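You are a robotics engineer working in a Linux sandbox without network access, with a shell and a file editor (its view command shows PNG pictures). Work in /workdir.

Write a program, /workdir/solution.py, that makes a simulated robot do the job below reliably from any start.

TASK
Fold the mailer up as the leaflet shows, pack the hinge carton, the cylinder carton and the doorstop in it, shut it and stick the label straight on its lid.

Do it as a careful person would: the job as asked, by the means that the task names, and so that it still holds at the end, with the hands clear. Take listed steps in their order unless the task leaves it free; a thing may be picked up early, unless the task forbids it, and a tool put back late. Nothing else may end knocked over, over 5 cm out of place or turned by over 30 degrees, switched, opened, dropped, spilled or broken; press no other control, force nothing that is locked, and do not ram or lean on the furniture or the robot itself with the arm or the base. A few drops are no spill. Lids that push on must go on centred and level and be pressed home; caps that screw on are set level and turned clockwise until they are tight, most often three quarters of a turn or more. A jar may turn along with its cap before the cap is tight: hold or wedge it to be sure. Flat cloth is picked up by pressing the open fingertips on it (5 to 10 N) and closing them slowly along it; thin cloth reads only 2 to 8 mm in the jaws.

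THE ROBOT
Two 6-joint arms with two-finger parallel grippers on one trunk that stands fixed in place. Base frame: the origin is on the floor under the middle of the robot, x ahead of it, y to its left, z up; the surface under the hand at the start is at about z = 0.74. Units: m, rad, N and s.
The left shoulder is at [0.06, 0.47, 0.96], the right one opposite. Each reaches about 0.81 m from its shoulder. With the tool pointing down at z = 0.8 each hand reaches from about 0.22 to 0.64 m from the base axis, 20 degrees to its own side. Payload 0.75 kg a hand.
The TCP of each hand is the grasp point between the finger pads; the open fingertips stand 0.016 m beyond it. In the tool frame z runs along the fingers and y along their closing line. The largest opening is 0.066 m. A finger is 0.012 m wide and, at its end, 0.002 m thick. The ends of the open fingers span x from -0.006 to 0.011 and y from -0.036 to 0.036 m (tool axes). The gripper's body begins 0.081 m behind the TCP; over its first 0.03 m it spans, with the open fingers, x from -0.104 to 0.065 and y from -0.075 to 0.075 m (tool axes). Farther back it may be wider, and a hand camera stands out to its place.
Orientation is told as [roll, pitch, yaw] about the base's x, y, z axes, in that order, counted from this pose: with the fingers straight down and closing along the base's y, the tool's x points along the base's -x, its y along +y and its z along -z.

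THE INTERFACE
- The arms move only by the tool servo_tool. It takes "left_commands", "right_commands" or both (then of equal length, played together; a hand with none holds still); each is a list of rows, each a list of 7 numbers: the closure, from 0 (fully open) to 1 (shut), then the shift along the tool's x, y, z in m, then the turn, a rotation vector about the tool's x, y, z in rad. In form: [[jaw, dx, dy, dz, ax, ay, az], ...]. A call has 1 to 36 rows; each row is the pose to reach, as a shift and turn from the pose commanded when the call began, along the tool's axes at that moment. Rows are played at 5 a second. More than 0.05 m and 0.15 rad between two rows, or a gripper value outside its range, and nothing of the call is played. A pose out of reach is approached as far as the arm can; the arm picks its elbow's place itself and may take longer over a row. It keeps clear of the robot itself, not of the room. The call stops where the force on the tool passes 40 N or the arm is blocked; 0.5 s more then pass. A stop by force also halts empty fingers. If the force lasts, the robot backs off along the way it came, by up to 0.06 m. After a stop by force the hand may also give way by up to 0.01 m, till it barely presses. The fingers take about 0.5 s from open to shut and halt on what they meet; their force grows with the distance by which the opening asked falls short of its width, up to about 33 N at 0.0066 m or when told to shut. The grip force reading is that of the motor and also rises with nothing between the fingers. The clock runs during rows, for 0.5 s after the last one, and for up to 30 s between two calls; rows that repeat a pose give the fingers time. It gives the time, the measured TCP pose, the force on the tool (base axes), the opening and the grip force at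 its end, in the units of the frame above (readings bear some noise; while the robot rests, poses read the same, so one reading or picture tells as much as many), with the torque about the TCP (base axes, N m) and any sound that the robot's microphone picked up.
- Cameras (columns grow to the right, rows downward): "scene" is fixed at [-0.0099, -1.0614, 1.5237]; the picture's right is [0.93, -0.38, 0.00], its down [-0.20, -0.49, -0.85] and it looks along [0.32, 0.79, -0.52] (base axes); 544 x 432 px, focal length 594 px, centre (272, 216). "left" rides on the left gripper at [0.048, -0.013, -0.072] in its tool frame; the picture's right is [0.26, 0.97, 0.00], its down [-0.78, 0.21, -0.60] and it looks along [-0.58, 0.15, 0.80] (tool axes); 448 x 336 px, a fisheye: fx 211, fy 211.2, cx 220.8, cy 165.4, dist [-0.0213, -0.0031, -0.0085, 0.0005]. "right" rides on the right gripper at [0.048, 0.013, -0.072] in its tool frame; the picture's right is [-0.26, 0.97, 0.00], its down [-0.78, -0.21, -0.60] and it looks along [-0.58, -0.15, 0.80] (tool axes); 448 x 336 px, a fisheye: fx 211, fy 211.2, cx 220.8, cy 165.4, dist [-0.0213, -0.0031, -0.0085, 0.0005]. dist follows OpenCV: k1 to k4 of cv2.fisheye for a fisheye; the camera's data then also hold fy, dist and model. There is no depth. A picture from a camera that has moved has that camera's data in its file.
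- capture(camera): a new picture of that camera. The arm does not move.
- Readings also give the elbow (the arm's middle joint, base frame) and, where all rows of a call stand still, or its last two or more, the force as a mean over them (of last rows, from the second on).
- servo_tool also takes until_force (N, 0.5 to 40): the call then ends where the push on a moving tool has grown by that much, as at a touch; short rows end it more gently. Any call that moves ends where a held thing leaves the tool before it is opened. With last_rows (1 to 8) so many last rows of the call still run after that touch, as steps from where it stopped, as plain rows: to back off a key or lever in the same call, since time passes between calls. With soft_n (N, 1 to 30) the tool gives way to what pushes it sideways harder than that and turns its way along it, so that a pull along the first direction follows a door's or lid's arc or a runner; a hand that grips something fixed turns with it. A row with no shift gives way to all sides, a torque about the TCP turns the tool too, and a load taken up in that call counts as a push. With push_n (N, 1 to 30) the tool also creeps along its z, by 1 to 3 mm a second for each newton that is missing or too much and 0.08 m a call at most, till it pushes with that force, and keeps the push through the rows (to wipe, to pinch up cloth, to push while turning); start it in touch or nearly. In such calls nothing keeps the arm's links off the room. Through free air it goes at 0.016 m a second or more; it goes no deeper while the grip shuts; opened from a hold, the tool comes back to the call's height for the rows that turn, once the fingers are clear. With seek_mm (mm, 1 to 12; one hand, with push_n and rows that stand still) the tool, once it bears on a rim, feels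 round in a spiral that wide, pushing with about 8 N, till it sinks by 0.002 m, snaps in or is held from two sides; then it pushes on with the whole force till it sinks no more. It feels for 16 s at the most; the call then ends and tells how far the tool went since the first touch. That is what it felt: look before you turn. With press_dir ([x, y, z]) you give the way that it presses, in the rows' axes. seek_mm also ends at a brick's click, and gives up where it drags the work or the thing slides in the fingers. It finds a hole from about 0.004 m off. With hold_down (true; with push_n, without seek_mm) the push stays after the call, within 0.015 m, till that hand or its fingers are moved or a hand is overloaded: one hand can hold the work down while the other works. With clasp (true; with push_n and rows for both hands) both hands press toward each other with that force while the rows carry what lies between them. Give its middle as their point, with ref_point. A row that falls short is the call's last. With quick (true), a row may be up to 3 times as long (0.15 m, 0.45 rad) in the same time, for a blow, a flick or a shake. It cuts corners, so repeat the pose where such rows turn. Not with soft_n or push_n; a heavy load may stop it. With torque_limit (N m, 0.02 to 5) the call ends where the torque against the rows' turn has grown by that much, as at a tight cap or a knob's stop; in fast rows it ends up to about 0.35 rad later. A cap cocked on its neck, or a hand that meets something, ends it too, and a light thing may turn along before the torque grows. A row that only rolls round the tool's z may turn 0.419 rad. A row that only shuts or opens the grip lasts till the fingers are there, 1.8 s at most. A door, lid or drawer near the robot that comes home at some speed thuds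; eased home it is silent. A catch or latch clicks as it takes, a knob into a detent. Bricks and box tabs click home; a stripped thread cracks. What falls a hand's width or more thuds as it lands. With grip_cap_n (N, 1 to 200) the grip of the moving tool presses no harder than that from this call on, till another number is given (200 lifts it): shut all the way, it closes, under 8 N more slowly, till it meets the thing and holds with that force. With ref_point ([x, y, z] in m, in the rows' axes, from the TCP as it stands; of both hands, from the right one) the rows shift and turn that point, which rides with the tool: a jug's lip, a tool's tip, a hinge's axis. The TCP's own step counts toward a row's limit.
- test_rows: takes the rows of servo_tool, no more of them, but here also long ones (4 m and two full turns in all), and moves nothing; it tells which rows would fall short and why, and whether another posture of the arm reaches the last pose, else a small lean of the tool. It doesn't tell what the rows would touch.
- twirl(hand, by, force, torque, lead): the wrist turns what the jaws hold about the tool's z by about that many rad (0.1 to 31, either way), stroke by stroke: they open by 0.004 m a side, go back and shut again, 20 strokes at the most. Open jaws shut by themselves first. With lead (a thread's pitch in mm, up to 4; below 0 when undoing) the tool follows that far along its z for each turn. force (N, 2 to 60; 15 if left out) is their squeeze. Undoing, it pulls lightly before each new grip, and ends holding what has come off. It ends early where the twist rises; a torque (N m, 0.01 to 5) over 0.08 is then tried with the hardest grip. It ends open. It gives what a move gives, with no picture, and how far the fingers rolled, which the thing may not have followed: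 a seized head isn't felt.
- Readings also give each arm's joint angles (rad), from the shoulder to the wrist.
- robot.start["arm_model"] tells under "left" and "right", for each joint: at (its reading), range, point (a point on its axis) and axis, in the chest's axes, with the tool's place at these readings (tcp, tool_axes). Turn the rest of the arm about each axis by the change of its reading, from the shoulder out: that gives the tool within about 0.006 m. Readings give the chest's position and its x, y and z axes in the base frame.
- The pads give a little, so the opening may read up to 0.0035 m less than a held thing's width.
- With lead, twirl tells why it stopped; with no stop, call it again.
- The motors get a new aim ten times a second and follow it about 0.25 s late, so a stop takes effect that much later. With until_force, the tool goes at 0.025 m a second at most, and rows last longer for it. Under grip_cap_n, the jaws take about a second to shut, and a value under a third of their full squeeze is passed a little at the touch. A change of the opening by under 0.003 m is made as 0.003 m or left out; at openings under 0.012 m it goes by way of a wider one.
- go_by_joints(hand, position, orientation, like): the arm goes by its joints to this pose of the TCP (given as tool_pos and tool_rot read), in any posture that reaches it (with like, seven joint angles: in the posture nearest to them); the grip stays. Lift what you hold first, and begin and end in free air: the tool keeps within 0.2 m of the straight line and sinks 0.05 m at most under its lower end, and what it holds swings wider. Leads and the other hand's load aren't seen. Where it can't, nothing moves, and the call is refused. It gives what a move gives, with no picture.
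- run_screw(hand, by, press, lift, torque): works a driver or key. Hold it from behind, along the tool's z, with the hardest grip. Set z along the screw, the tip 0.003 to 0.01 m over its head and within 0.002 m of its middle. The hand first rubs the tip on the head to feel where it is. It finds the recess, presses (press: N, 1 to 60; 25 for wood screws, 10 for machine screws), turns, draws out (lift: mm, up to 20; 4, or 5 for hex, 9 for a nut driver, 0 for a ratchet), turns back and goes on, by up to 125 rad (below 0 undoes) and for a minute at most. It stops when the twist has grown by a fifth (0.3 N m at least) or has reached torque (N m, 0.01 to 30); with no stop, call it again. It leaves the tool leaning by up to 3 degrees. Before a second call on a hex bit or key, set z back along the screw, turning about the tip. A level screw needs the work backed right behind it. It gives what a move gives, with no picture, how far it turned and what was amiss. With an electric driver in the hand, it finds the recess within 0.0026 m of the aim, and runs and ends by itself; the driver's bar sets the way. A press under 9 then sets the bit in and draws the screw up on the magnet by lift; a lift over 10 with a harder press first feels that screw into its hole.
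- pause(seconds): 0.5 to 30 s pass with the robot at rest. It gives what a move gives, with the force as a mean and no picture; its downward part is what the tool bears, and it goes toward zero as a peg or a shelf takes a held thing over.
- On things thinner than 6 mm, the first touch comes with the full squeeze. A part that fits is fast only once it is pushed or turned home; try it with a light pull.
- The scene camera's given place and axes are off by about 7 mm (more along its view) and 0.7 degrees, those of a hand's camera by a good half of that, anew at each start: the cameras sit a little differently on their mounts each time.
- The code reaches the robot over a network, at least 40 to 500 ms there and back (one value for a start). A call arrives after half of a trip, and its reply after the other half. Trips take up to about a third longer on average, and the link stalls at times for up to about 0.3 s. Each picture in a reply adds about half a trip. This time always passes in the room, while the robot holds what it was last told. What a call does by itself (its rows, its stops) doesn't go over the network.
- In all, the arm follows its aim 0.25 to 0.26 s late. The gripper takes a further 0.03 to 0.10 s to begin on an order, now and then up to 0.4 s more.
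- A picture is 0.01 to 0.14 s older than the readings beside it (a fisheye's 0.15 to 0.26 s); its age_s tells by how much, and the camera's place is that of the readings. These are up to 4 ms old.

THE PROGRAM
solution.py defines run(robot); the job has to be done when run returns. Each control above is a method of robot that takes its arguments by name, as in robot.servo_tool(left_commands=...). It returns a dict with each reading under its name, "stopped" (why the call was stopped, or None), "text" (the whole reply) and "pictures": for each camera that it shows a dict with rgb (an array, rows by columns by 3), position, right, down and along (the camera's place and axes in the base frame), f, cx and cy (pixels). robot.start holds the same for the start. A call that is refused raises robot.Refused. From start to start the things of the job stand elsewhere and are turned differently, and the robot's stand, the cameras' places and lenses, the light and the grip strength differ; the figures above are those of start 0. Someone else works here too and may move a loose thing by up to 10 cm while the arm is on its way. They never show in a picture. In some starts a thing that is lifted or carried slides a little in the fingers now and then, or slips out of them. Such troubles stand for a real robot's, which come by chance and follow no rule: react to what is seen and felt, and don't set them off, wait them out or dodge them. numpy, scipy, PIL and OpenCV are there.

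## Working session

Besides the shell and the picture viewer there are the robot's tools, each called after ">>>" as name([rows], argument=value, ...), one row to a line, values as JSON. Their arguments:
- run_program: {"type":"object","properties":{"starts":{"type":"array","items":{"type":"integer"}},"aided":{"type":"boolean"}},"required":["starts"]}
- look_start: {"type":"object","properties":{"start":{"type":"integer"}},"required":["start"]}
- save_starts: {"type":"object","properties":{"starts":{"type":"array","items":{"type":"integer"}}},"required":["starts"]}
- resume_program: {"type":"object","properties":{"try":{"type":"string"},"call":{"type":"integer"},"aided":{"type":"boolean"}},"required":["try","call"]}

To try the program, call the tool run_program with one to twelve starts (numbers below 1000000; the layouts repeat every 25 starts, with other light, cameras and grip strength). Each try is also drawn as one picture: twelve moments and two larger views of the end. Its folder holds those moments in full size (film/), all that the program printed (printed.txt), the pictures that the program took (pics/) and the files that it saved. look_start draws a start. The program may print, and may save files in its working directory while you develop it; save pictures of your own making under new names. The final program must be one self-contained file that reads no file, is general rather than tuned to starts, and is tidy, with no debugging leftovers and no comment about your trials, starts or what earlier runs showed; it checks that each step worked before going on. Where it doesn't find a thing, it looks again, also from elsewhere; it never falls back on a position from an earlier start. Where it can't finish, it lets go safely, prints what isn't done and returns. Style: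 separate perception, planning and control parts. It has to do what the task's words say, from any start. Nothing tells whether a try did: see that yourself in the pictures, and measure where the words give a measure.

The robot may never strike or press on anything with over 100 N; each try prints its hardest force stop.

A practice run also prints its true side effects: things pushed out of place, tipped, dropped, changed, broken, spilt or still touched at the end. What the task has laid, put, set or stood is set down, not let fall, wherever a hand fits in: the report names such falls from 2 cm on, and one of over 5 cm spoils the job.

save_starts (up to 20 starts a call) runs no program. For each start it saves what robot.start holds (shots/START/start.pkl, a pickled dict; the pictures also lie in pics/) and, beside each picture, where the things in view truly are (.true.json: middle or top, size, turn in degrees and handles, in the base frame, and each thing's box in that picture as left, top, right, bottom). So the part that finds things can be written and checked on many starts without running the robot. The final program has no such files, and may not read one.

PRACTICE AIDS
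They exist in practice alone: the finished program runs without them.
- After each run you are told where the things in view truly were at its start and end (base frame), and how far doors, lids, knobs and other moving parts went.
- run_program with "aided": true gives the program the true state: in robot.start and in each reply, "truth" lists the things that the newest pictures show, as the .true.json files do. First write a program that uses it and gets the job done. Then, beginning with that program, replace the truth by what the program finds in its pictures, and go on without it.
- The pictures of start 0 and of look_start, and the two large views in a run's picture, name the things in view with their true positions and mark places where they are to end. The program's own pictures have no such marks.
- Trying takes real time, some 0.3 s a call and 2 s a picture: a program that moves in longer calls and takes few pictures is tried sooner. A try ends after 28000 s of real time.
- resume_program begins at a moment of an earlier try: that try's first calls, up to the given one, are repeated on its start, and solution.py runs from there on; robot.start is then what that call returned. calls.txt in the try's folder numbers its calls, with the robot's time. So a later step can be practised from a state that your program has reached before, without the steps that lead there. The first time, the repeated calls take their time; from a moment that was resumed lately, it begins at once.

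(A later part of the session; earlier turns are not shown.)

```bash
cd /workdir && grep -n "def rock" -A 22 src/d_planning.py && cat solution.py && wc -l src/*.py
```

```text
361:        def rocked(angle):
362-            span = flap.point(flap.length + 1, angle) - anchor
363-            axes = flap.axes(-np.arctan2(span[2], span[1]) / DEG, forward)
364-            return at(anchor + corner, axes, np.linalg.norm(span), -flap.finger).opened(0.056)
365-
366-        rock = [rocked(angle) for angle in np.linspace(0, 35, 8)]
367-        last = rock[-1].opened(MAX_OPENING)
368-        return ([edge(12, 70), edge(8, 8)], [edge(7, 0), edge(6, 0.9), edge(-1.5, 0.9)], rock,
369-                [last.backed(0.03), last.shifted(EZ * 0.08)])
370-
371-    def scoop_under(self, ear_angle):
372-        """The way under an ear that stands off the table by an angle."""
373-        return [hold.shifted(EZ * 0.35 * self.ear.length * MM * np.sin(ear_angle * DEG)) for hold in self.scoop]
374-
375-    def fork(self, angle, opening):
376-        """The hold on the ear with its wall at `angle`."""
377-        bend, swivel = (np.interp(angle, self.ANGLES, table) for table in (self.EAR_BEND, self.SWIVEL[self.wall]))
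378-        axes = turn(-EZ * self.sign * swivel * DEG) @ leaning(-90, 90, self.ear.looking)
379-        ear = f"left {self.wall} ear"
380-        return Hold(on_panel(ear, {self.wall: angle, ear: bend}, (self.sign * 97, 126, 1.4), axes), opening * MM)
381-
382-
383-def sweep(flap, angles, point, axes, last):
import sys; sys.path.insert(0,'/workdir/dev')
from job import *
def patch(job):
    job.tries.clear()
    if '107' in job.run: job.inspect(side_spans('right'))
def run(robot): go(robot,resume=[('079_start116','7a'),('087_start107','8')],until=8,tries=1,patch=patch)
   379 src/a_geometry.py
   612 src/b_perception.py
   252 src/c_control.py
   691 src/d_planning.py
   792 src/e_job.py
  2726 total
```

```bash
cd /workdir && cat src/d_planning.py | sed -n 380,691p
```

```text
        return Hold(on_panel(ear, {self.wall: angle, ear: bend}, (self.sign * 97, 126, 1.4), axes), opening * MM)


def sweep(flap, angles, point, axes, last):
    """Shut fingers push a flap round from behind to the angle `last`: the way there and the way back."""
    def key(angle, behind):
        return Hold(Pose(on_panel(flap, {**angles, flap: angle}, (*point, -behind)).p, axes), 0.0)

    first = key(0, 35)
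    first = resting(first, max(lowest(first) / MM, 3))
    push = [key(angle, np.interp(angle, (10, 90), (14, 3))) for angle in np.linspace(10, last, 7)]
    return [first.backed(0.05), first] + push, [push[-3], push[-4], push[-4].backed(0.07)]


class EarSweep(Work):
    """An ear is pushed flat against the inside of its wall, so that it stays square to it."""

    def __init__(self, wall, hand, swivel, held_at):
        self.wall, self.hand, self.swivel, self.name = wall, hand, swivel, f"{hand} {wall} ear"
        self.holder = side_hold(held_at)
        super().__init__([(hand, sum(self.stroke(WALLS_UP[wall], 165), [])), (OTHER[hand], [self.holder])], [WALLS_UP])

    def stroke(self, wall_angle, last):
        x, axes = (90, (-90, 42, 180 - self.swivel)) if self.wall == "back" else (-90, (-92, 45, self.swivel))
        return sweep(f"left {self.wall} ear", {self.wall: wall_angle}, (x, 141), leaning(*axes), last)


def wing_sweep(last):
    return sweep("left wing", {"back": 89}, (196, 134), leaning(-72, 55, 180), last)


def front_hold(x=-61.5, z=36, opening=0):
    """The hold on the front wall from above."""
    return at((x, 52, z), leaning(0, 0, 90), opening)


def front_take(x):
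    """The way to a pinch on the front wall, whose top edge is at x; the closing jaws stand the wall up."""
    middle = min(x + 15, -66)
    return [front_hold(middle, 90, 66), front_hold(middle, 36, 66), front_hold(-66, 36, 8)]


def front_leave(x):
    """Let go of the front wall, which is going to stand with its top edge near x."""
    return [front_hold(x / 2 - 31, 40, 30), front_hold(x, 45, 56), front_hold(x, 130, 56)]


def ear_clamp(wall_angle, roll):
    """Level, spread fingers. One bears on the back ear's top edge and draws its wall up, till the other
    lies on the front ear. They are rolled by some degrees toward the first. Return the ways on, along and off."""
    axes = turn(EY * roll * DEG) @ leaning(-90, 75, -90)
    knees = [on_panel("left back ear", {"back": angle, "left back ear": 84}, (120.5, 132.6, 1.4)).p / MM
             for angle in np.linspace(wall_angle, 96, 8)]
    draw = [at(knee + (-33, 4, 0) - axes @ (11, 0, -32), axes, 58) for knee in knees]
    return ([draw[0].shifted(EZ * 0.05 + EY * 0.03), draw[0].shifted(EZ * 0.015)], draw,
            [draw[-2].shifted(EZ * 0.03), draw[-2].shifted(EZ * 0.07 + EY * 0.05)])


class SideFold:
    """A side is scooped up while the other hand tilts the mailer, stood up and rolled over the ears.
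    Then the jaws close on the double wall and rock it, till its tabs drop into their slots."""

    def __init__(self):
        side = self.flap = Flap((0, 103.2), 129.4, 0)

        def outer_finger(radius, angle, tilt, forward):
            return at(side.point(radius, angle, 2) - EX * 10, side.axes(tilt, forward), 50, side.finger)

        def inner_finger(y, z, tilt, forward, opening):
            return at((-7, y, z), side.axes(tilt, forward), opening, -side.finger)

        def under(radius, angle, tilt=40, forward=0):
            return inner_finger(*side.point(radius, angle, 4)[1:], tilt, forward, 8)

        def rolled(angle, radius, tilt, opening):
            c, s = np.cos(angle * DEG), np.sin(angle * DEG)
            return inner_finger(103.2 - 3.5 * (1 - c) - radius * s + 3 * c, 64.6 + 3.5 * s + radius * c + 3 * s,
                                tilt, 22, opening)

        self.first_scoop = [outer_finger(*row, 38, 0) for row in ((150, 25), (146, 5.5), (114, 7), (113, 18), (113, 32))]
        self.crease = [outer_finger(113, *row) for row in ((46, 35, 3), (60, 28, 10), (74, 22, 18), (88, 20, 22))]
        self.back_off = [outer_finger(*row) for row in ((113, 65, 24, 15), (113, 45, 30, 8), (160, 40, 30, 8))]
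        self.low_scoop = [under(*row) for row in ((146, 30), (144, 9), (123, 9), (122, 20), (122, 30))]
        self.high_scoop = [under(*row) for row in ((190, 42), (168, 30), (118, 44))]
        self.stand = [under(120, 45, 40, 2), under(118, 60, 30, 10), under(114, 75, 22, 18), rolled(0, 42, 20, 8)]
        self.roll = {row[0]: rolled(*row) for row in ((25, 41, 18, 35), (50, 40, 15, 62), (75, 40, 10, 66), (100, 41, 5, 66),
                                                      (120, 47, 0, 59), (138, 52, 0, 45), (152, 54, 0, 36))}
        self.rejoin = rolled(112, 50, 5, 55)
        low, *self.rock = (at((-7, 99.8, z), side.axes(tilt, 22), 0) for tilt, z in (
            (0, 17), (-6, 17), (-12, 17), (6, 17), (-12, 13), (8, 17), (-12, 7), (-18, 4), (0, 17), (-12, 4)))
        self.squeeze = [low.shifted(-EY * 0.005).opened(0.018), low]
        self.leave = [low.shifted(EZ * 0.015).opened(0.036), low.shifted(EZ * 0.015).opened(0.036).backed(0.075)]
        self.rolling = self.stand + self.roll_from(0) + self.squeeze + self.rock + self.leave

    def roll_from(self, curl):
        return [hold for angle, hold in self.roll.items() if angle > (curl if curl < 75 else 125)]

    def stand_curled(self, outer, curl):
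        """The way to stand up a side that has sprung back from a roll, with its end curled inward by some degrees."""
        side, angles = self.flap, np.linspace(outer, 88, 4)

        def by_end(angle, gap, opening):
            shape = {"left outer": angle, "left top": curl * 0.6, "left inner": curl * 0.4}
            return at(on_panel("left inner", shape, (-7, 208, -gap)).p / MM, side.axes(16, 22), opening, -side.finger)

        def by_wall(angle, gap, tilt, forward):
            return at(side.point(52, angle, gap) - EX * 7, side.axes(tilt, forward), 60, side.finger)

        if curl < 75:
            holds = [by_end(*row) for row in zip(angles, (12, 2, 2, 2), (20, 20, 40, 62))]
        else:
            holds = [by_wall(*row) for row in zip(angles, (9, 2, 2, 2), (44, 34, 24, 15), (0, 7, 16, 22))] + [self.rejoin]
        return [holds[0].backed(0.05)] + holds


SIDE_FOLD = SideFold()
WALL_PINCHES = [at((-7, 99.8, 32), leaning(0, 8, 180), 0), at((-34, 99.8, 34), leaning(0, 12, 0), 0)]


class SecondSide(Work):
    """The left hand pinches the finished double wall and tilts the mailer, for the right hand to get under its side."""

    def __init__(self, pinch):
        self.pinch = pinch
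        self.tilt = [pinch.moved(about(EY * 0.1046, -EX * angle * DEG)) for angle in (6, 12, 18, 24)]
        super().__init__([("right", SIDE_FOLD.high_scoop + SIDE_FOLD.rolling), ("left", [pinch] + self.tilt)], [HALF_TRAY])


def on_tuck(lid, tuck, radius, y, behind=-1.4):
    """A point of the tuck flap, `radius` from its crease."""
    return on_panel("tuck", {"back": 89, "lid": lid, "tuck": tuck}, (244.3 + radius, y, -behind)).p / MM


def on_lid(lid, radius, y):
    """A point of the lid's outer face, `radius` from its crease."""
    return on_panel("lid", {"back": 89, "lid": lid}, (124.7 + radius, y, 0)).p / MM


def top_pinch(lean):
    """The way to a pinch from above on the upright tuck flap, deep enough to take in the lid's edge."""
    axes = turn(-EX * lean * DEG) @ leaning(0, -1, -90)
    above, down = (at(on_tuck(0, 0, radius, 62), axes, 50) for radius in (20, -8))
    return [above.shifted(EY * 0.065), above, down]


def tuck_pinch(lid, tuck, opening, y=78):
    """The hold on the tuck flap from its side."""
    return at(on_tuck(lid, tuck, 26, y), turn(-EY * (lid + tuck - 1) * DEG) @ tool_axes(-EY, -EZ), opening)


TOP_PINCHES = [top_pinch(lean) for lean in (0, 10, 20)]
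TUCK_TAKE = [tuck_pinch(0, 0, 30, y) for y in (125, 95, 78)]
TUCK_FOLD = [tuck_pinch(*angles, 0) for angles in ((15, 20), (30, 55), (42, 95), (52, 65), (61, 45), (45, 42), (32, 44))]
TUCK_LEAVE = [tuck_pinch(32, 44, 14), tuck_pinch(32, 44, 14, 125)]
TUCK_VIEW = at((-60, 130, 190), leaning(-60, 25, -90), 60)
BACKSTOPS = [[at((67 + gap, y, 33), tool_axes(-np.array(backward), EX), opening) for gap in (14, -2)]
             for y, backward, opening in ((28, (0.38, 0.6, 0.7), 54), (42, (0.34, 0.72, 0.6), 46), (55, (0.3, 0.78, 0.55), 40))]


def lid_cradle(lid, tuck):
    """One finger folds the tuck flap and leads it in behind the front wall; the other shuts the lid."""
    def axes(tilt):
        return turn(-EY * tilt * DEG) @ leaning(-90, 14, -90)

    def both(lid, tuck, radius, tilt, opening):
        return at(on_tuck(lid, tuck, radius, -16, 1), axes(tilt), opening, -1)

    first = both(lid, tuck, 36, 20, 50)
    fold = [both(*row) for row in ((43, 50, 38, 24, 50), (51, 60, 38, 28, 50), (53, 74, 38, 32, 50),
                                   (54, 90, 38, 36, 50), (55, 106, 38, 40, 46), (56, 122, 38, 42, 38),
                                   (63, 121, 37, 42, 36), (69, 114, 33, 42, 36))]
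    shut = [at(on_lid(angle, 90, -16), axes(tilt), 40, 1) for angle, tilt in ((76, 25), (84, 5), (91, -5))]
    return [first.shifted(EZ * 0.02), first] + fold, shut


def in_box(y, z, opening=0.0, pitch=5):
    """A hold inside the open box, with the camera turned away from the lid."""
    return at((2, y, z), leaning(0, pitch, 180), opening)


class LabelGrip:
    """A pinch of the right hand on the label's near end, laid out in the label's frame: the origin on the
    table under its middle, x along its length. `tilt` tells how flat the fingers lie along the label."""

    HALF, TAB, DEPTH = 40.0, 26.7, 13.0

    def __init__(self, tilt, swivel, looking):
        self.bend, self.oddness = (90 - tilt) * DEG, ((tilt - 43) / 13) ** 2 + (swivel / 50) ** 2
        self.axes = turn(-EY * tilt * DEG) @ leaning(90, swivel, looking)

    def key(self, x, z, opening=0.0):
        """The hold with the lower fingertip at (x, z)."""
        return at((x, 0, z), self.axes, opening, -int(np.sign(self.axes[0, 1])))

    def pinched(self, level):
        """Where the fingertips are when the label lies at a level with its end bent up."""
        rest = self.TAB - self.DEPTH
        return self.TAB - self.HALF - rest * np.cos(self.bend), level + 0.5 + rest * np.sin(self.bend)

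    def in_hand(self):
        """The label's frame, from the fingertips, once it has come off the feeder and straightened."""
        return self.key(0, 0).inverse() @ Pose(R=turn(EY * self.bend)) @ Pose(EX * (self.HALF - self.DEPTH) * MM)

    def take(self, level):
        """The ways under the label's free end, into the pinch, and up off the feeder."""
        x, z = self.pinched(level)
        under, low = self.DEPTH - self.HALF, level - 4 - self.DEPTH * np.tan(self.bend)
        wide = (level + 7 - low) / np.cos(self.bend)
        return ([self.key(-56, low + 60, wide), self.key(-52, low, wide), self.key(under, low, wide)],
                [self.key(under, level, wide), self.key(x, z, 16), self.key(x, z)],
                [self.key(x + 2, z + 15), self.key(x + 10, z + 40), self.key(x + 10, z + 80)])

    def showings(self):
        """Holds in the mailer's frame in which the right hand shows the label's face to the left hand's camera."""
        for heading in (70, 50, 90, 30, 110, 10):
            face = Pose((0, 0, 0.145), turn(EZ * heading * DEG) @ turn(EY * self.bend))
            axes = leaning(heading - 180, max(self.bend / DEG - 22, 15), heading - 180)
            yield Hold(face @ self.in_hand().inverse(), 0.0), at(face.p / MM - axes @ (-36, 9, 90), axes)

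    def lay(self, level):
        """The far end touches first; then the hand swings down about it."""
        free = 2 * self.HALF - self.DEPTH
        x, z = self.pinched(level)
        arc = [(self.HALF - free * np.cos(a), level + free * np.sin(a)) for a in (self.bend + 4 * DEG) * np.array([1, 0.75, 0.5])]
        over = self.key(arc[0][0], arc[0][1] + 10)
        return over, [self.key(*point) for point in arc] + [self.key(x, z + 1)]

    def leave(self, level):
        x, z = self.pinched(level)
        return [self.key(x, z, 16), self.key(x - 10, z - 2, 16), self.key(x - 20, z + 2, 16), self.key(x - 20, z + 40, 16)]


LABEL_SPOT = Pose((0, -0.02, 0))
LID_LEVEL = 64.4
LID_HOLDS = [[resting(at((x, -20, 0), leaning(heading, tilt, -25), 0), LID_LEVEL + z) for x, z in ((62, 32), (50, 10), (50, 0))]
             for heading, tilt in ((-115, 32), (-102, 38))]
DABS = [resting(at((x, 0, 0), leaning(0, 12, 0), opening), LID_LEVEL)
        for x, opening in ((0, 8), (0, 42), (-20, 8), (-32, 42), (28, 42), (28, 8))]


def make_steps():
    """For each step that needs the mailer at a fitting place, the ways to do it."""
    steps, side = {}, SIDE_FOLD
    for wall in ("back", "front"):
        steps[wall] = [WallFold(wall, hand, held_at) for hand in HANDS for held_at in (212, 182)]
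    for hand in HANDS:
        for wall in ("front", "back"):
            steps[f"{hand} {wall} ear"] = [EarSweep(wall, hand, swivel, 200) for swivel in (30, 15, 0)]
    steps["left side"] = [Work([("left", side.first_scoop + side.crease + side.back_off), ("right", front_take(-95)),
                                ("left", side.low_scoop + side.rolling), ("left", front_take(-95)), ("right", sum(ear_clamp(48, 2)[:2], []))],
                               [WALLS_UP])]
    steps["right side"] = [SecondSide(pinch) for pinch in WALL_PINCHES]
    strokes = [("right", sum(lid_cradle(27, 45), [])), ("left", BACKSTOPS[0]), ("right", TUCK_TAKE + TUCK_FOLD + TUCK_LEAVE),
               ("left", LID_HOLDS[0][1:]), ("left", [in_box(-43, 5, 50, 8), in_box(38, 5, 60, 8)])]
    strokes += [(hand, holds) for hand in HANDS for holds in (TOP_PINCHES[0], wing_sweep(174)[0])]
    steps["box"] = [Work(strokes, [TRAY])]
    return steps


STEPS = make_steps()


def grasps(thing):
    """Holds on a thing in its own frame, the plainest first, each with its pitch if it also suits the box."""
    leans = [(pitch, 0) for pitch in (8, 13, 3, 20, -8, 28, -18, 35, -28, -35)]
    leans += [(pitch, roll) for size in (8, 16) for roll in (size, -size) for pitch in (8, 20, -10, 32, -25)]
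    for pitch, roll in leans:
        for look in range(0, 360, 15 if thing.round else 180):
            axes = turn(EZ * look * DEG) @ turn(EX * roll * DEG) @ leaning(180, pitch, 0)
            yield resting(at((0, 0, 0), axes), 4), pitch if 0 < pitch < 15 and not roll else None


def choose_grasp(estimator, thing, obstacles):
    """The plainest grasp that the left hand reaches with room for its fingers, or None."""
    rated = []
    for k, (hold, pitch) in enumerate(grasps(thing)):
        there = hold.moved(thing.pose)
        free = slack(estimator, "left", [there, there.shifted(EZ * 0.09)])
        if free > 0.05:
            room = min(obstacles.clearance(there.shifted(EZ * z), table=False) for z in (0, 0.03))
            rated.append(((pitch is None) + k * 0.004 + (1 - free) ** 2 + max(0.004 - room, 0) * 300, k, hold, pitch))
    return min(rated)[2:] if rated else None


def parking_place(estimator, thing, hold, room, table):
    """A place for a thing, held by `hold`, where it is out of the way and easy to pick up again.
    `room(points)` tells how clear points are of the work and of other things."""
    spots = np.mgrid[0.24:0.62:0.015, 0.14:0.62:0.015].reshape(2, -1).T
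    spots = spots[table.depth(spots) > 0.06]
    places = np.column_stack([spots.repeat(12, 0), np.tile(np.arange(12) * 30 * DEG, len(spots))])
    frames = table_frames(places)
    plain = next(grasps(thing))[0]
    free = np.minimum(*(slack(estimator, "left", [each, each.shifted(EZ * 0.09)], frames) for each in (hold, plain)))
    places, origins, axes, free = (values[free > 0.1] for values in (places, *frames, free))
    points = origins[:, None] + thing.points @ axes.transpose(0, 2, 1)
    clear = room(points.reshape(-1, 3)).reshape(len(places), -1).min(1)
    way = np.linalg.norm(places[:, :2] - thing.place[:2], axis=1)
    return places[np.argmin(way * 2 + (1 - free) ** 2 + (0.045 - clear).clip(0) * 80)]


def label_grips(estimator, label, base):
    """Pinches on the label; first those that the right arm manages best, both at the feeder and over the lid."""
    def rating(grip):
        over, down = grip.lay(LID_LEVEL)
        taking = [hold.moved(on_table(*label.place)) for hold in sum(grip.take(label.level / MM), [])]
        laying = [hold.moved(base @ LABEL_SPOT) for hold in [over] + down + grip.leave(LID_LEVEL)]
        free = min(slack(estimator, "right", holds) for holds in (taking, laying))
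        room = min(Obstacles([]).clearance(hold) for hold in taking[:2] + laying[-2:])
        return grip.oddness + 3 * (1 - free) ** 2 + 100 * (free <= 0) + (max(0.035 - room, 0) / 0.013) ** 2

    return sorted((LabelGrip(tilt, swivel, looking) for tilt in (45, 38, 30, 55) for swivel in range(-45, 61, 10)
                   for looking in (90, -90)), key=rating)
```

```bash
cd /workdir && cat src/e_job.py | sed -n 1,420p
```

```text
# ======================================================================================
# The job
# ======================================================================================

Load = collections.namedtuple("Load", "thing grasp")


class Worker:
    """What the robot knows of the bench, and the moves of its hands over it."""

    def __init__(self, robot):
        self.rig = Rig(robot)
        self.things = [Thing("hinge carton", (85, 52, 18), "blue"), Thing("cylinder carton", (75, 42, 20), "yellow"),
                       Thing("doorstop", (38, 38, 20), "red", taper=0.7)]
        self.label = Thing("label", (80, 62, 0), "white", level=0.075)
        self.fixed, self.locked = [], set()
        self.load = dict.fromkeys(HANDS)        # what each hand carries, and by which grasp

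    @property
    def estimator(self):
        return self.rig.estimator

    @property
    def mailer(self):
        return self.estimator.mailer

    def loose(self, but=None):
        """The things that lie on the table."""
        return [thing for thing in self.things if thing is not but and thing.place is not None and thing.level == 0]

    def placed(self, hand, hold):
        """A hold laid out for the left hand in the mailer's frame, for either hand in the base frame."""
        return hold.sided(hand).moved(self.mailer.base)

    def obstacles(self, hand):
        other, load = self.rig.arms[OTHER[hand]], self.load[hand]
        return Obstacles([self.mailer.cloud(), arm_cloud(self.estimator, other.hand, other.q, other.opening),
                          *self.fixed, *map(thing_cloud, self.loose(load and load.thing))], bool(load))

    def travel(self, hand, goal):
        """Take a hand through free air to a hold in the base frame."""
        arm, end = self.rig.arms[hand], self.estimator.joints_for(hand, goal)
        if end is None:
            raise Setback(f"the {hand} arm cannot reach {np.round(goal.p, 3)}")
        obstacles, loaded = self.obstacles(hand), bool(self.load[hand])
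        openings = arm.opening, arm.opening if loaded else goal.opening
        for margin in (0.022, 0.012, 0.005):
            route = find_route(self.estimator, hand, arm.q, end, openings, obstacles, margin)
            if route:
                return self.check(self.rig.follow(hand, route, 0.0 if loaded else goal.opening, carrying=loaded))
        raise Setback(f"the {hand} hand finds no free way to {np.round(goal.p, 3)}")

    def goto(self, hand, hold):
        self.travel(hand, self.placed(hand, hold))

    def move(self, hand, holds, speed=0.14, newtons=0, **options):
        """Take a hand straight through holds in the base frame, bearing down with a force if one is given."""
        if newtons:
            holds, options["touching"] = [self.rig.pressing(hand, hold, newtons) for hold in holds], True
        self.check(self.rig.move({hand: holds}, speed, **options))

    def stroke(self, hand, holds, speed=0.14, newtons=0, **options):
        self.move(hand, [self.placed(hand, hold) for hold in holds], speed, newtons, **options)

    @staticmethod
    def check(stop):
        if stop:
            raise Dropped(stop) if SLIPPED in stop else Setback(stop)

    def easiest(self, hand, ways):
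        """The first of some ways through holds that the arm takes with ease, else the least awkward one."""
        return max(ways, key=lambda way: min(slack(self.estimator, hand, [self.placed(hand, hold) for hold in way]), 0.5))

    def rise(self, hand, by=0.07):
        self.move(hand, [self.rig.aim(hand).shifted(EZ * by)])

    def let_go(self):
        """After a setback: let go of the mailer, and back both hands out of the work."""
        for hand in HANDS:
            hold = self.rig.tip(hand)
            hold = hold.opened(0 if self.load[hand] else min(hold.opening + 0.016, MAX_OPENING))
            if not self.load[hand] and self.rig.arms[hand].jaw == SHUT:
                self.rig.grip(hand, closure(hold.opening), grip_cap_n=200)
            if self.obstacles(hand).clearance(hold) < 0.025:
                hold = hold.shifted(EZ * 0.008)
                for way in ([hold, hold.backed(0.05), hold.backed(0.06).shifted(EZ * 0.04)], [hold.shifted(EZ * 0.06)]):
                    if self.rig.joint_path(hand, way):
                        self.rig.move({hand: way}, 0.06)
                        break

    def lock(self, angles):
        """Take note that some creases can no longer move."""
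        self.estimator.expect(angles, 1)
        self.locked |= set(angles)

    def observe(self, views):
        """Fit the mailer to views, searching for it if need be. Return whether it was found."""
        before = self.estimator.x, self.estimator.P
        for reach in (0, 0.02, 0.06):
            self.estimator.x, self.estimator.P = before[0].copy(), before[1].copy()
            if reach:
                self.estimator.search(views, reach, reach * 5)
            if np.mean([self.estimator.observe(view) for view in views]) > (0.65 if reach else 0.5):
                return True
        self.estimator.x, self.estimator.P = before
        return False

    def see(self, hand, slide=0.004):
        """Align a hand with the mailer by its own camera. Tell if the mailer has moved since the hand set out."""
        before = self.mailer.base
        self.estimator.loosen(slide, slide * 5, dict.fromkeys(self.unlocked(), 2))
        view = self.rig.look(hand)
        found = self.observe([view]) or self.estimator.observe(view) > 0.33
        shift, spin = before.gap(self.mailer.base)
        if shift > 0.02 or spin > 8 * DEG or not found:
            raise Setback("the mailer has moved")

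    def unlocked(self):
        """The creases that have been folded, or bear weight, and may still give."""
        return [name for name in HINGES if name not in self.locked
                and abs(self.mailer.degrees("back" if name == "lid" else name)) > 3]

    def stand_by(self, hand, holds=VIEWPOINTS):
        """Go to the first of some holds that the hand can get to."""
        for hold in holds:
            goal = self.placed(hand, hold)
            if slack(self.estimator, hand, [goal]) > 0.1 and self.obstacles(hand).clearance(goal) > 0.02:
                with contextlib.suppress(Setback):
                    return self.travel(hand, goal)

    def view_from(self, hand, holds=VIEWPOINTS):
        self.stand_by(hand, holds)
        self.rig.wait()
        return self.rig.look(hand)

    def inspect(self, doubtful, viewpoints=VIEWPOINTS, least=None):
        """Look the mailer over with both hands. `doubtful` lists the angles that some creases may have.
        Where one seems folded less than `least` tells, take a second look from elsewhere."""
        doubtful = {name: angles for name, angles in doubtful.items() if name not in self.locked}
        before, views = (self.estimator.x, self.estimator.P), []
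        for k in range(3):
            self.estimator.x, self.estimator.P = before[0].copy(), before[1].copy()
            views += [self.view_from(hand, (viewpoints + VIEWPOINTS)[k:]) for hand in HANDS]
            if self.estimator.refit(views, doubtful, self.unlocked(), 0.012 + 0.025 * k) < 0.6 - 0.07 * k:
                views = []
            elif k or all(self.mailer.degrees(name) > angle for name, angle in (least or {}).items()):
                return views
        raise Setback("the mailer is not to be made out")


class Job(Worker):
    """The steps of the work. Each is checked by eye, and tried again if it has not worked."""

    TRIES, SLIPS = 4, 12        # goes at each step; slips from the hand that do not count as one
    SLOTS = {"hinge carton": 38, "cylinder carton": -43, "doorstop": -6}

    def __init__(self, robot):
        super().__init__(robot)
        self.done, self.tries, self.slips = set(), collections.Counter(), 0
        self.sites = self.table = None
        self.clamp_roll = 2.0       # degrees; trimmed when the clamp on the ears turns out lopsided

    def steps(self):
        """Each step's name, and a function that has one go at it and tells whether it has worked."""
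        steps = {"find everything": self.survey}
        for wall in ("back", "front"):
            steps[f"fold the {wall} wall"] = functools.partial(self.fold_wall, wall)
        for hand in HANDS:
            for wall in ("front", "back"):
                steps[f"fold the {hand} {wall} ear"] = functools.partial(self.fold_ear, hand, wall)
        steps["roll the left side"], steps["roll the right side"] = self.roll_left_side, self.roll_right_side
        for thing in self.things:
            steps[f"pack the {thing.name}"] = functools.partial(self.pack, thing)
        for hand in HANDS:
            steps[f"fold the {hand} wing"] = functools.partial(self.fold_wing, hand)
        return {**steps, "fold the tuck flap": self.fold_tuck, "shut the lid": self.shut_lid,
                "stick the label on": self.stick_label}

    def undone(self):
        return [name for name in self.steps() if name not in self.done]

    def work(self):
        """Have a go at the first step that is not done, till all are, or one has been tried too often."""
        while self.undone() and self.tries[self.undone()[0]] < self.TRIES:
            self.attempt(self.undone()[0])

    def attempt(self, name):
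        try:
            if self.steps()[name](self.tries[name]):
                self.done.add(name)
        except Setback as setback:
            with contextlib.suppress(Setback):
                self.recover(setback)
                if self.sites:
                    self.inspect({})
            if isinstance(setback, Dropped) and self.slips < self.SLIPS:
                self.slips += 1
                return
        self.tries[name] += 1

    def recover(self, setback):
        """Get the hands out of the work, and keep in mind what has gone wrong."""
        print(f"Setback: {setback}.")
        if isinstance(setback, Dropped):
            hand = "right" if self.load["right"] else "left"
            if hand == "left" and self.load[hand]:
                self.load[hand].thing.place[:2] = self.rig.tip(hand).p[:2]
            self.load[hand] = None
        if CRAMPED in str(setback) and self.sites:
            self.sites.shun_stand(0.01)
        self.let_go()
        if self.load["left"]:
            self.put_back()

    def withdraw(self):
        """Leave the bench with nothing in the hands, and both of them clear of the work."""
        with contextlib.suppress(Setback):
            if self.load["left"]:
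                self.put_back()
            if self.load["right"]:
                self.return_label()
        for hand in HANDS:
            with contextlib.suppress(Setback):
                self.travel(hand, LOOKOUTS[0].sided(hand).moved(on_table(0, 0, 0)))

    @contextlib.contextmanager
    def changing(self, outcome, doubtful=None, viewpoints=VIEWPOINTS):
        """Round a piece of handling that should bring creases to the angles in `outcome`: afterwards,
        also after a setback, the hands come away and look at what has become of the mailer."""
        before = {name: self.mailer.degrees(name) for name in outcome}
        try:
            yield
        except Setback as setback:
            self.recover(setback)
        self.estimator.expect(outcome, 6)
        spans = {name: sorted((before[name], outcome[name])) for name in outcome}
        self.inspect({**{name: np.arange(low - 10, high + 15, 5) for name, (low, high) in spans.items()},
                      **(doubtful or {})}, viewpoints)

    # ---- finding things ----

    def survey(self, attempt):
        """Find the blank, calibrate the arms on it, then find everything else."""
        self.rig.reset_calibration()
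        rig, estimator = self.rig, self.estimator
        views = [rig.view(name, data) for name, data in rig.robot.start["pictures"].items() if not attempt]
        for hold in LOOKOUTS:
            hold = hold.shifted(EY * 0.06 * (0, 1, -1, 0)[attempt]).moved(on_table(0, 0, 0))
            self.check(rig.move({hand: [hold.sided(hand)] for hand in HANDS}, rest=2))
            views += [rig.look(hand) for hand in HANDS]
        place, _ = match_blank(views, np.arange(-60, 61, 5) * DEG, within((0.32, 0), 0.32))
        estimator.expect_place(place, 0.03, 0.1)
        frame = on_table(np.clip(place[0], 0.33, 0.37), np.clip(place[1], -0.05, 0.05), place[2] * 0.3)
        close, shares = [], []
        for k, hold in enumerate(CALIBRATION):
            self.check(rig.move({hand: [hold.sided(hand).moved(frame)] for hand in HANDS}, rest=2))
            for hand in HANDS:
                close.append(rig.look(hand))
                shares.append((estimator.observe_flat if k < 2 else estimator.observe)(close[-1]))
        if sorted(shares)[attempt] < 0.55:
            return False
        for hand in HANDS:
            estimator.fit_fingers([view for view in close if view.name == hand])
        estimator.fix_calibration()
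        views += close
        for view in views:
            estimator.place(view)
        self.table = TableTop(views)
        for thing in self.things:
            thing.find(views, lambda x, y: self.table.holds(x, y) & (x < 0.7) & (y > -0.1))
        self.label.find(views, lambda x, y: (x > 0.2) & (x < 0.75) & (y > -0.65) & (y < -0.08))
        if any(thing.place is None for thing in self.things + [self.label]):
            return False
        self.label.place[2] = wrap(self.label.place[2], np.pi)
        self.fixed = [leaflet_cloud(find_leaflet(views)[0]), feeder_cloud(self.label.place)]
        self.sites = Sites(estimator, STEPS, self.fixed)
        return True

    def relocate(self, thing, views):
        """Find a thing on the table: where it was, near there, or anywhere. Tell whether it has stayed put."""
        before, thing.level = thing.place, 0.0
        if thing.fit(views, before) > 0.6 or thing.find(views, within(before, 0.14)) > 0.55:
            return np.linalg.norm(thing.place[:2] - before[:2]) < 0.015 and abs(wrap(thing.place[2] - before[2], np.pi)) < 0.2
        for hold in LOOKOUTS + SEARCHES:
            self.travel("left", hold.moved(on_table(0, 0, 0)))
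            self.rig.wait()
            views = views + [self.rig.look("left")]
            if thing.find(views, self.table.holds) > 0.55:
                return False
        raise Setback(f"the {thing.name} is nowhere to be seen")

    # ---- moving things ----

    def pick(self, thing):
        """Take a thing off the table with the left hand. Return the grasp's pitch if it suits the box, else None."""
        for _ in range(5):
            obstacles = Obstacles([*self.fixed, *map(thing_cloud, self.loose(thing)), self.mailer.cloud()])
            choice = choose_grasp(self.estimator, thing, obstacles)
            if choice is None:
                raise Setback(f"the {thing.name} is out of reach")
            grasp, before = choice[0], thing.pose
            self.travel("left", grasp.moved(before).shifted(EZ * 0.07))
            self.rig.wait()
            if not self.relocate(thing, [self.rig.look("left")]):
                continue
            there = min((grasp.moved(thing.pose @ Pose(R=turn(EZ * half))) for half in (0, np.pi)),
                        key=lambda hold: hold.gap(self.rig.tip("left"))[1])
            self.move("left", [there.shifted(EZ * 0.028)])
            self.rig.settle("left", there.shifted(EZ * 0.028))
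            self.move("left", [there], 0.06, rest=1)
            if abs(self.rig.grip("left", SHUT, grip_cap_n=10) - thing.size[1] + 0.002) < 0.005:
                self.load["left"] = Load(thing, choice[0])
                self.move("left", [there.opened(0).shifted(EZ * 0.035)], 0.08, carrying=True)
                return choice[1]
            self.move("left", [there, there.shifted(EZ * 0.07)], grip_cap_n=200)
        raise Setback(f"the {thing.name} is not to be gripped")

    def put(self, hold, above):
        """Carry the thing in hand to a hold, coming down from a height, and set it down there."""
        hold = hold.opened(0)
        self.travel("left", hold.shifted(EZ * above))
        self.move("left", [hold.shifted(EZ * 0.022)], 0.1, carrying=True)
        self.rig.settle("left", hold.shifted(EZ * 0.022))
        self.move("left", [hold], 0.04, touching=True, rest=1)
        hold = hold.opened(min(self.load["left"].thing.size[1] + 0.007, MAX_OPENING))
        self.load["left"] = None
        self.move("left", [hold.shifted(EZ * 0.002)], 0.5, rest=2, grip_cap_n=200)
        self.move("left", [hold.shifted(EZ * 0.03), hold.shifted(EZ * max(above, 0.06))], 0.1)

    def put_back(self):
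        """Set the thing in hand down where it was taken from."""
        thing, grasp = self.load["left"]
        self.put(grasp.moved(thing.pose), 0.035)

    def park(self, course):
        """Set the thing in hand down where it is out of the way, and easy to pick up for packing."""
        thing, grasp = self.load["left"]
        others = cKDTree(np.vstack([*self.fixed, *map(thing_cloud, self.loose(thing))]))

        def room(points):
            return np.minimum(room_for(course, self.mailer.place, points), others.query(points)[0])

        place = parking_place(self.estimator, thing, grasp, room, self.table)
        self.put(grasp.moved(on_table(*place)), 0.035)
        thing.place = place

    def clear_way(self, course):
        for _ in range(2 * len(self.things)):
            rooms = {thing: room_for(course, self.mailer.place, thing_cloud(thing)).min() for thing in self.loose()}
            if not rooms or min(rooms.values()) > 0.013:
                return
            self.pick(min(rooms, key=rooms.get))
            self.park(course)

    def prepare(self, step):
        """Make room for a step, and bring the mailer to where it can be done. Return the way to do it."""
        half_rolled = 10 < self.mailer.degrees("left outer") and "left outer" not in self.locked
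        for moves in range(8):
            course = self.sites.course(step, self.mailer.place, 0.7 * moves + 4 * half_rolled)
            site, work = course[0]
            self.clear_way(course)
            if (site == self.mailer.place).all():
                return work
            (self.tow if self.mailer.degrees("left inner") > 60 else self.drag)(site)
        raise Setback("the mailer does not come to a place where the hands reach it")

    def drag(self, site):
        """Both hands bear on the card and slide it over the table."""
        site = site + np.r_[unit((site - self.mailer.place)[:2]) * 4 * MM, 0]       # the arms give by that much
        for share in (1, 0.6, 0.3):
            places = between(self.mailer.place, self.mailer.place + (site - self.mailer.place) * share)
            pads = {hand: choose_pad(self.estimator, hand, self.mailer, places, self.fixed) for hand in HANDS}
            if None not in pads.values():
                break
        else:
            raise Setback("the hands find no place to bear on the card")
        for hand in HANDS:
            self.goto(hand, pads[hand].shifted(EZ * 0.05))
        self.estimator.loosen(0.004, 0.02)
        self.observe([self.rig.look(hand) for hand in HANDS])
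        places = between(self.mailer.place, places[-1])
        paths = {hand: [pads[hand].sided(hand).moved(on_table(*place)) for place in places] for hand in HANDS}
        self.check(self.rig.move({hand: [path[0].shifted(EZ * 0.01)] for hand, path in paths.items()}))
        paths = {hand: [self.rig.pressing(hand, hold, 10) for hold in path] for hand, path in paths.items()}
        self.check(self.rig.move({hand: path[:1] for hand, path in paths.items()}, 0.03, touching=True))
        self.check(self.rig.move({hand: path[1:] for hand, path in paths.items()}, 0.05, touching=True, spin=0.25))
        self.check(self.rig.move({hand: [self.rig.tip(hand).shifted(EZ * 0.07)] for hand in HANDS}, 0.1, rest=2))
        self.estimator.expect_place(places[-1], 0.01, 0.05)
        views = [self.rig.look(hand) for hand in HANDS]
        self.estimator.search(views, 0.015, 0.08)
        if not self.observe(views):
            self.inspect({})

    def pinch_wall(self, pinch):
        """The left hand takes the finished double wall."""
        self.goto("left", pinch.opened(0.04).backed(0.075))
        self.see("left")
        self.stroke("left", [pinch.opened(0.04).backed(0.04), pinch.opened(0.03)], 0.1)
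        if not 0.004 < self.rig.grip("left", SHUT, grip_cap_n=200) < 0.016:
            raise Setback("the double wall is not between the fingers")

    def release_wall(self):
        hold = self.rig.tip("left").opened(0.03)
        self.rig.grip("left", closure(hold.opening))
        self.move("left", [hold.backed(0.075)])

    def tow(self, site):
        """The left hand takes the double wall and slides the mailer over the table."""
        places = between(self.mailer.place, site)
        pinch = max(WALL_PINCHES, key=lambda hold: slack(self.estimator, "left", [hold], table_frames(places)).min())
        self.stand_by("right", VIEWPOINTS[2:] + VIEWPOINTS)
        self.pinch_wall(pinch)
        self.travel("right", LOOKOUTS[0].sided("right").moved(on_table(0, 0, 0)))
        self.move("left", [pinch.moved(on_table(*place)) for place in places[1:]], 0.06, spin=0.3, rest=1)
        self.estimator.expect_place(site, 0.005, 0.05)
        self.release_wall()
        self.inspect({})
```

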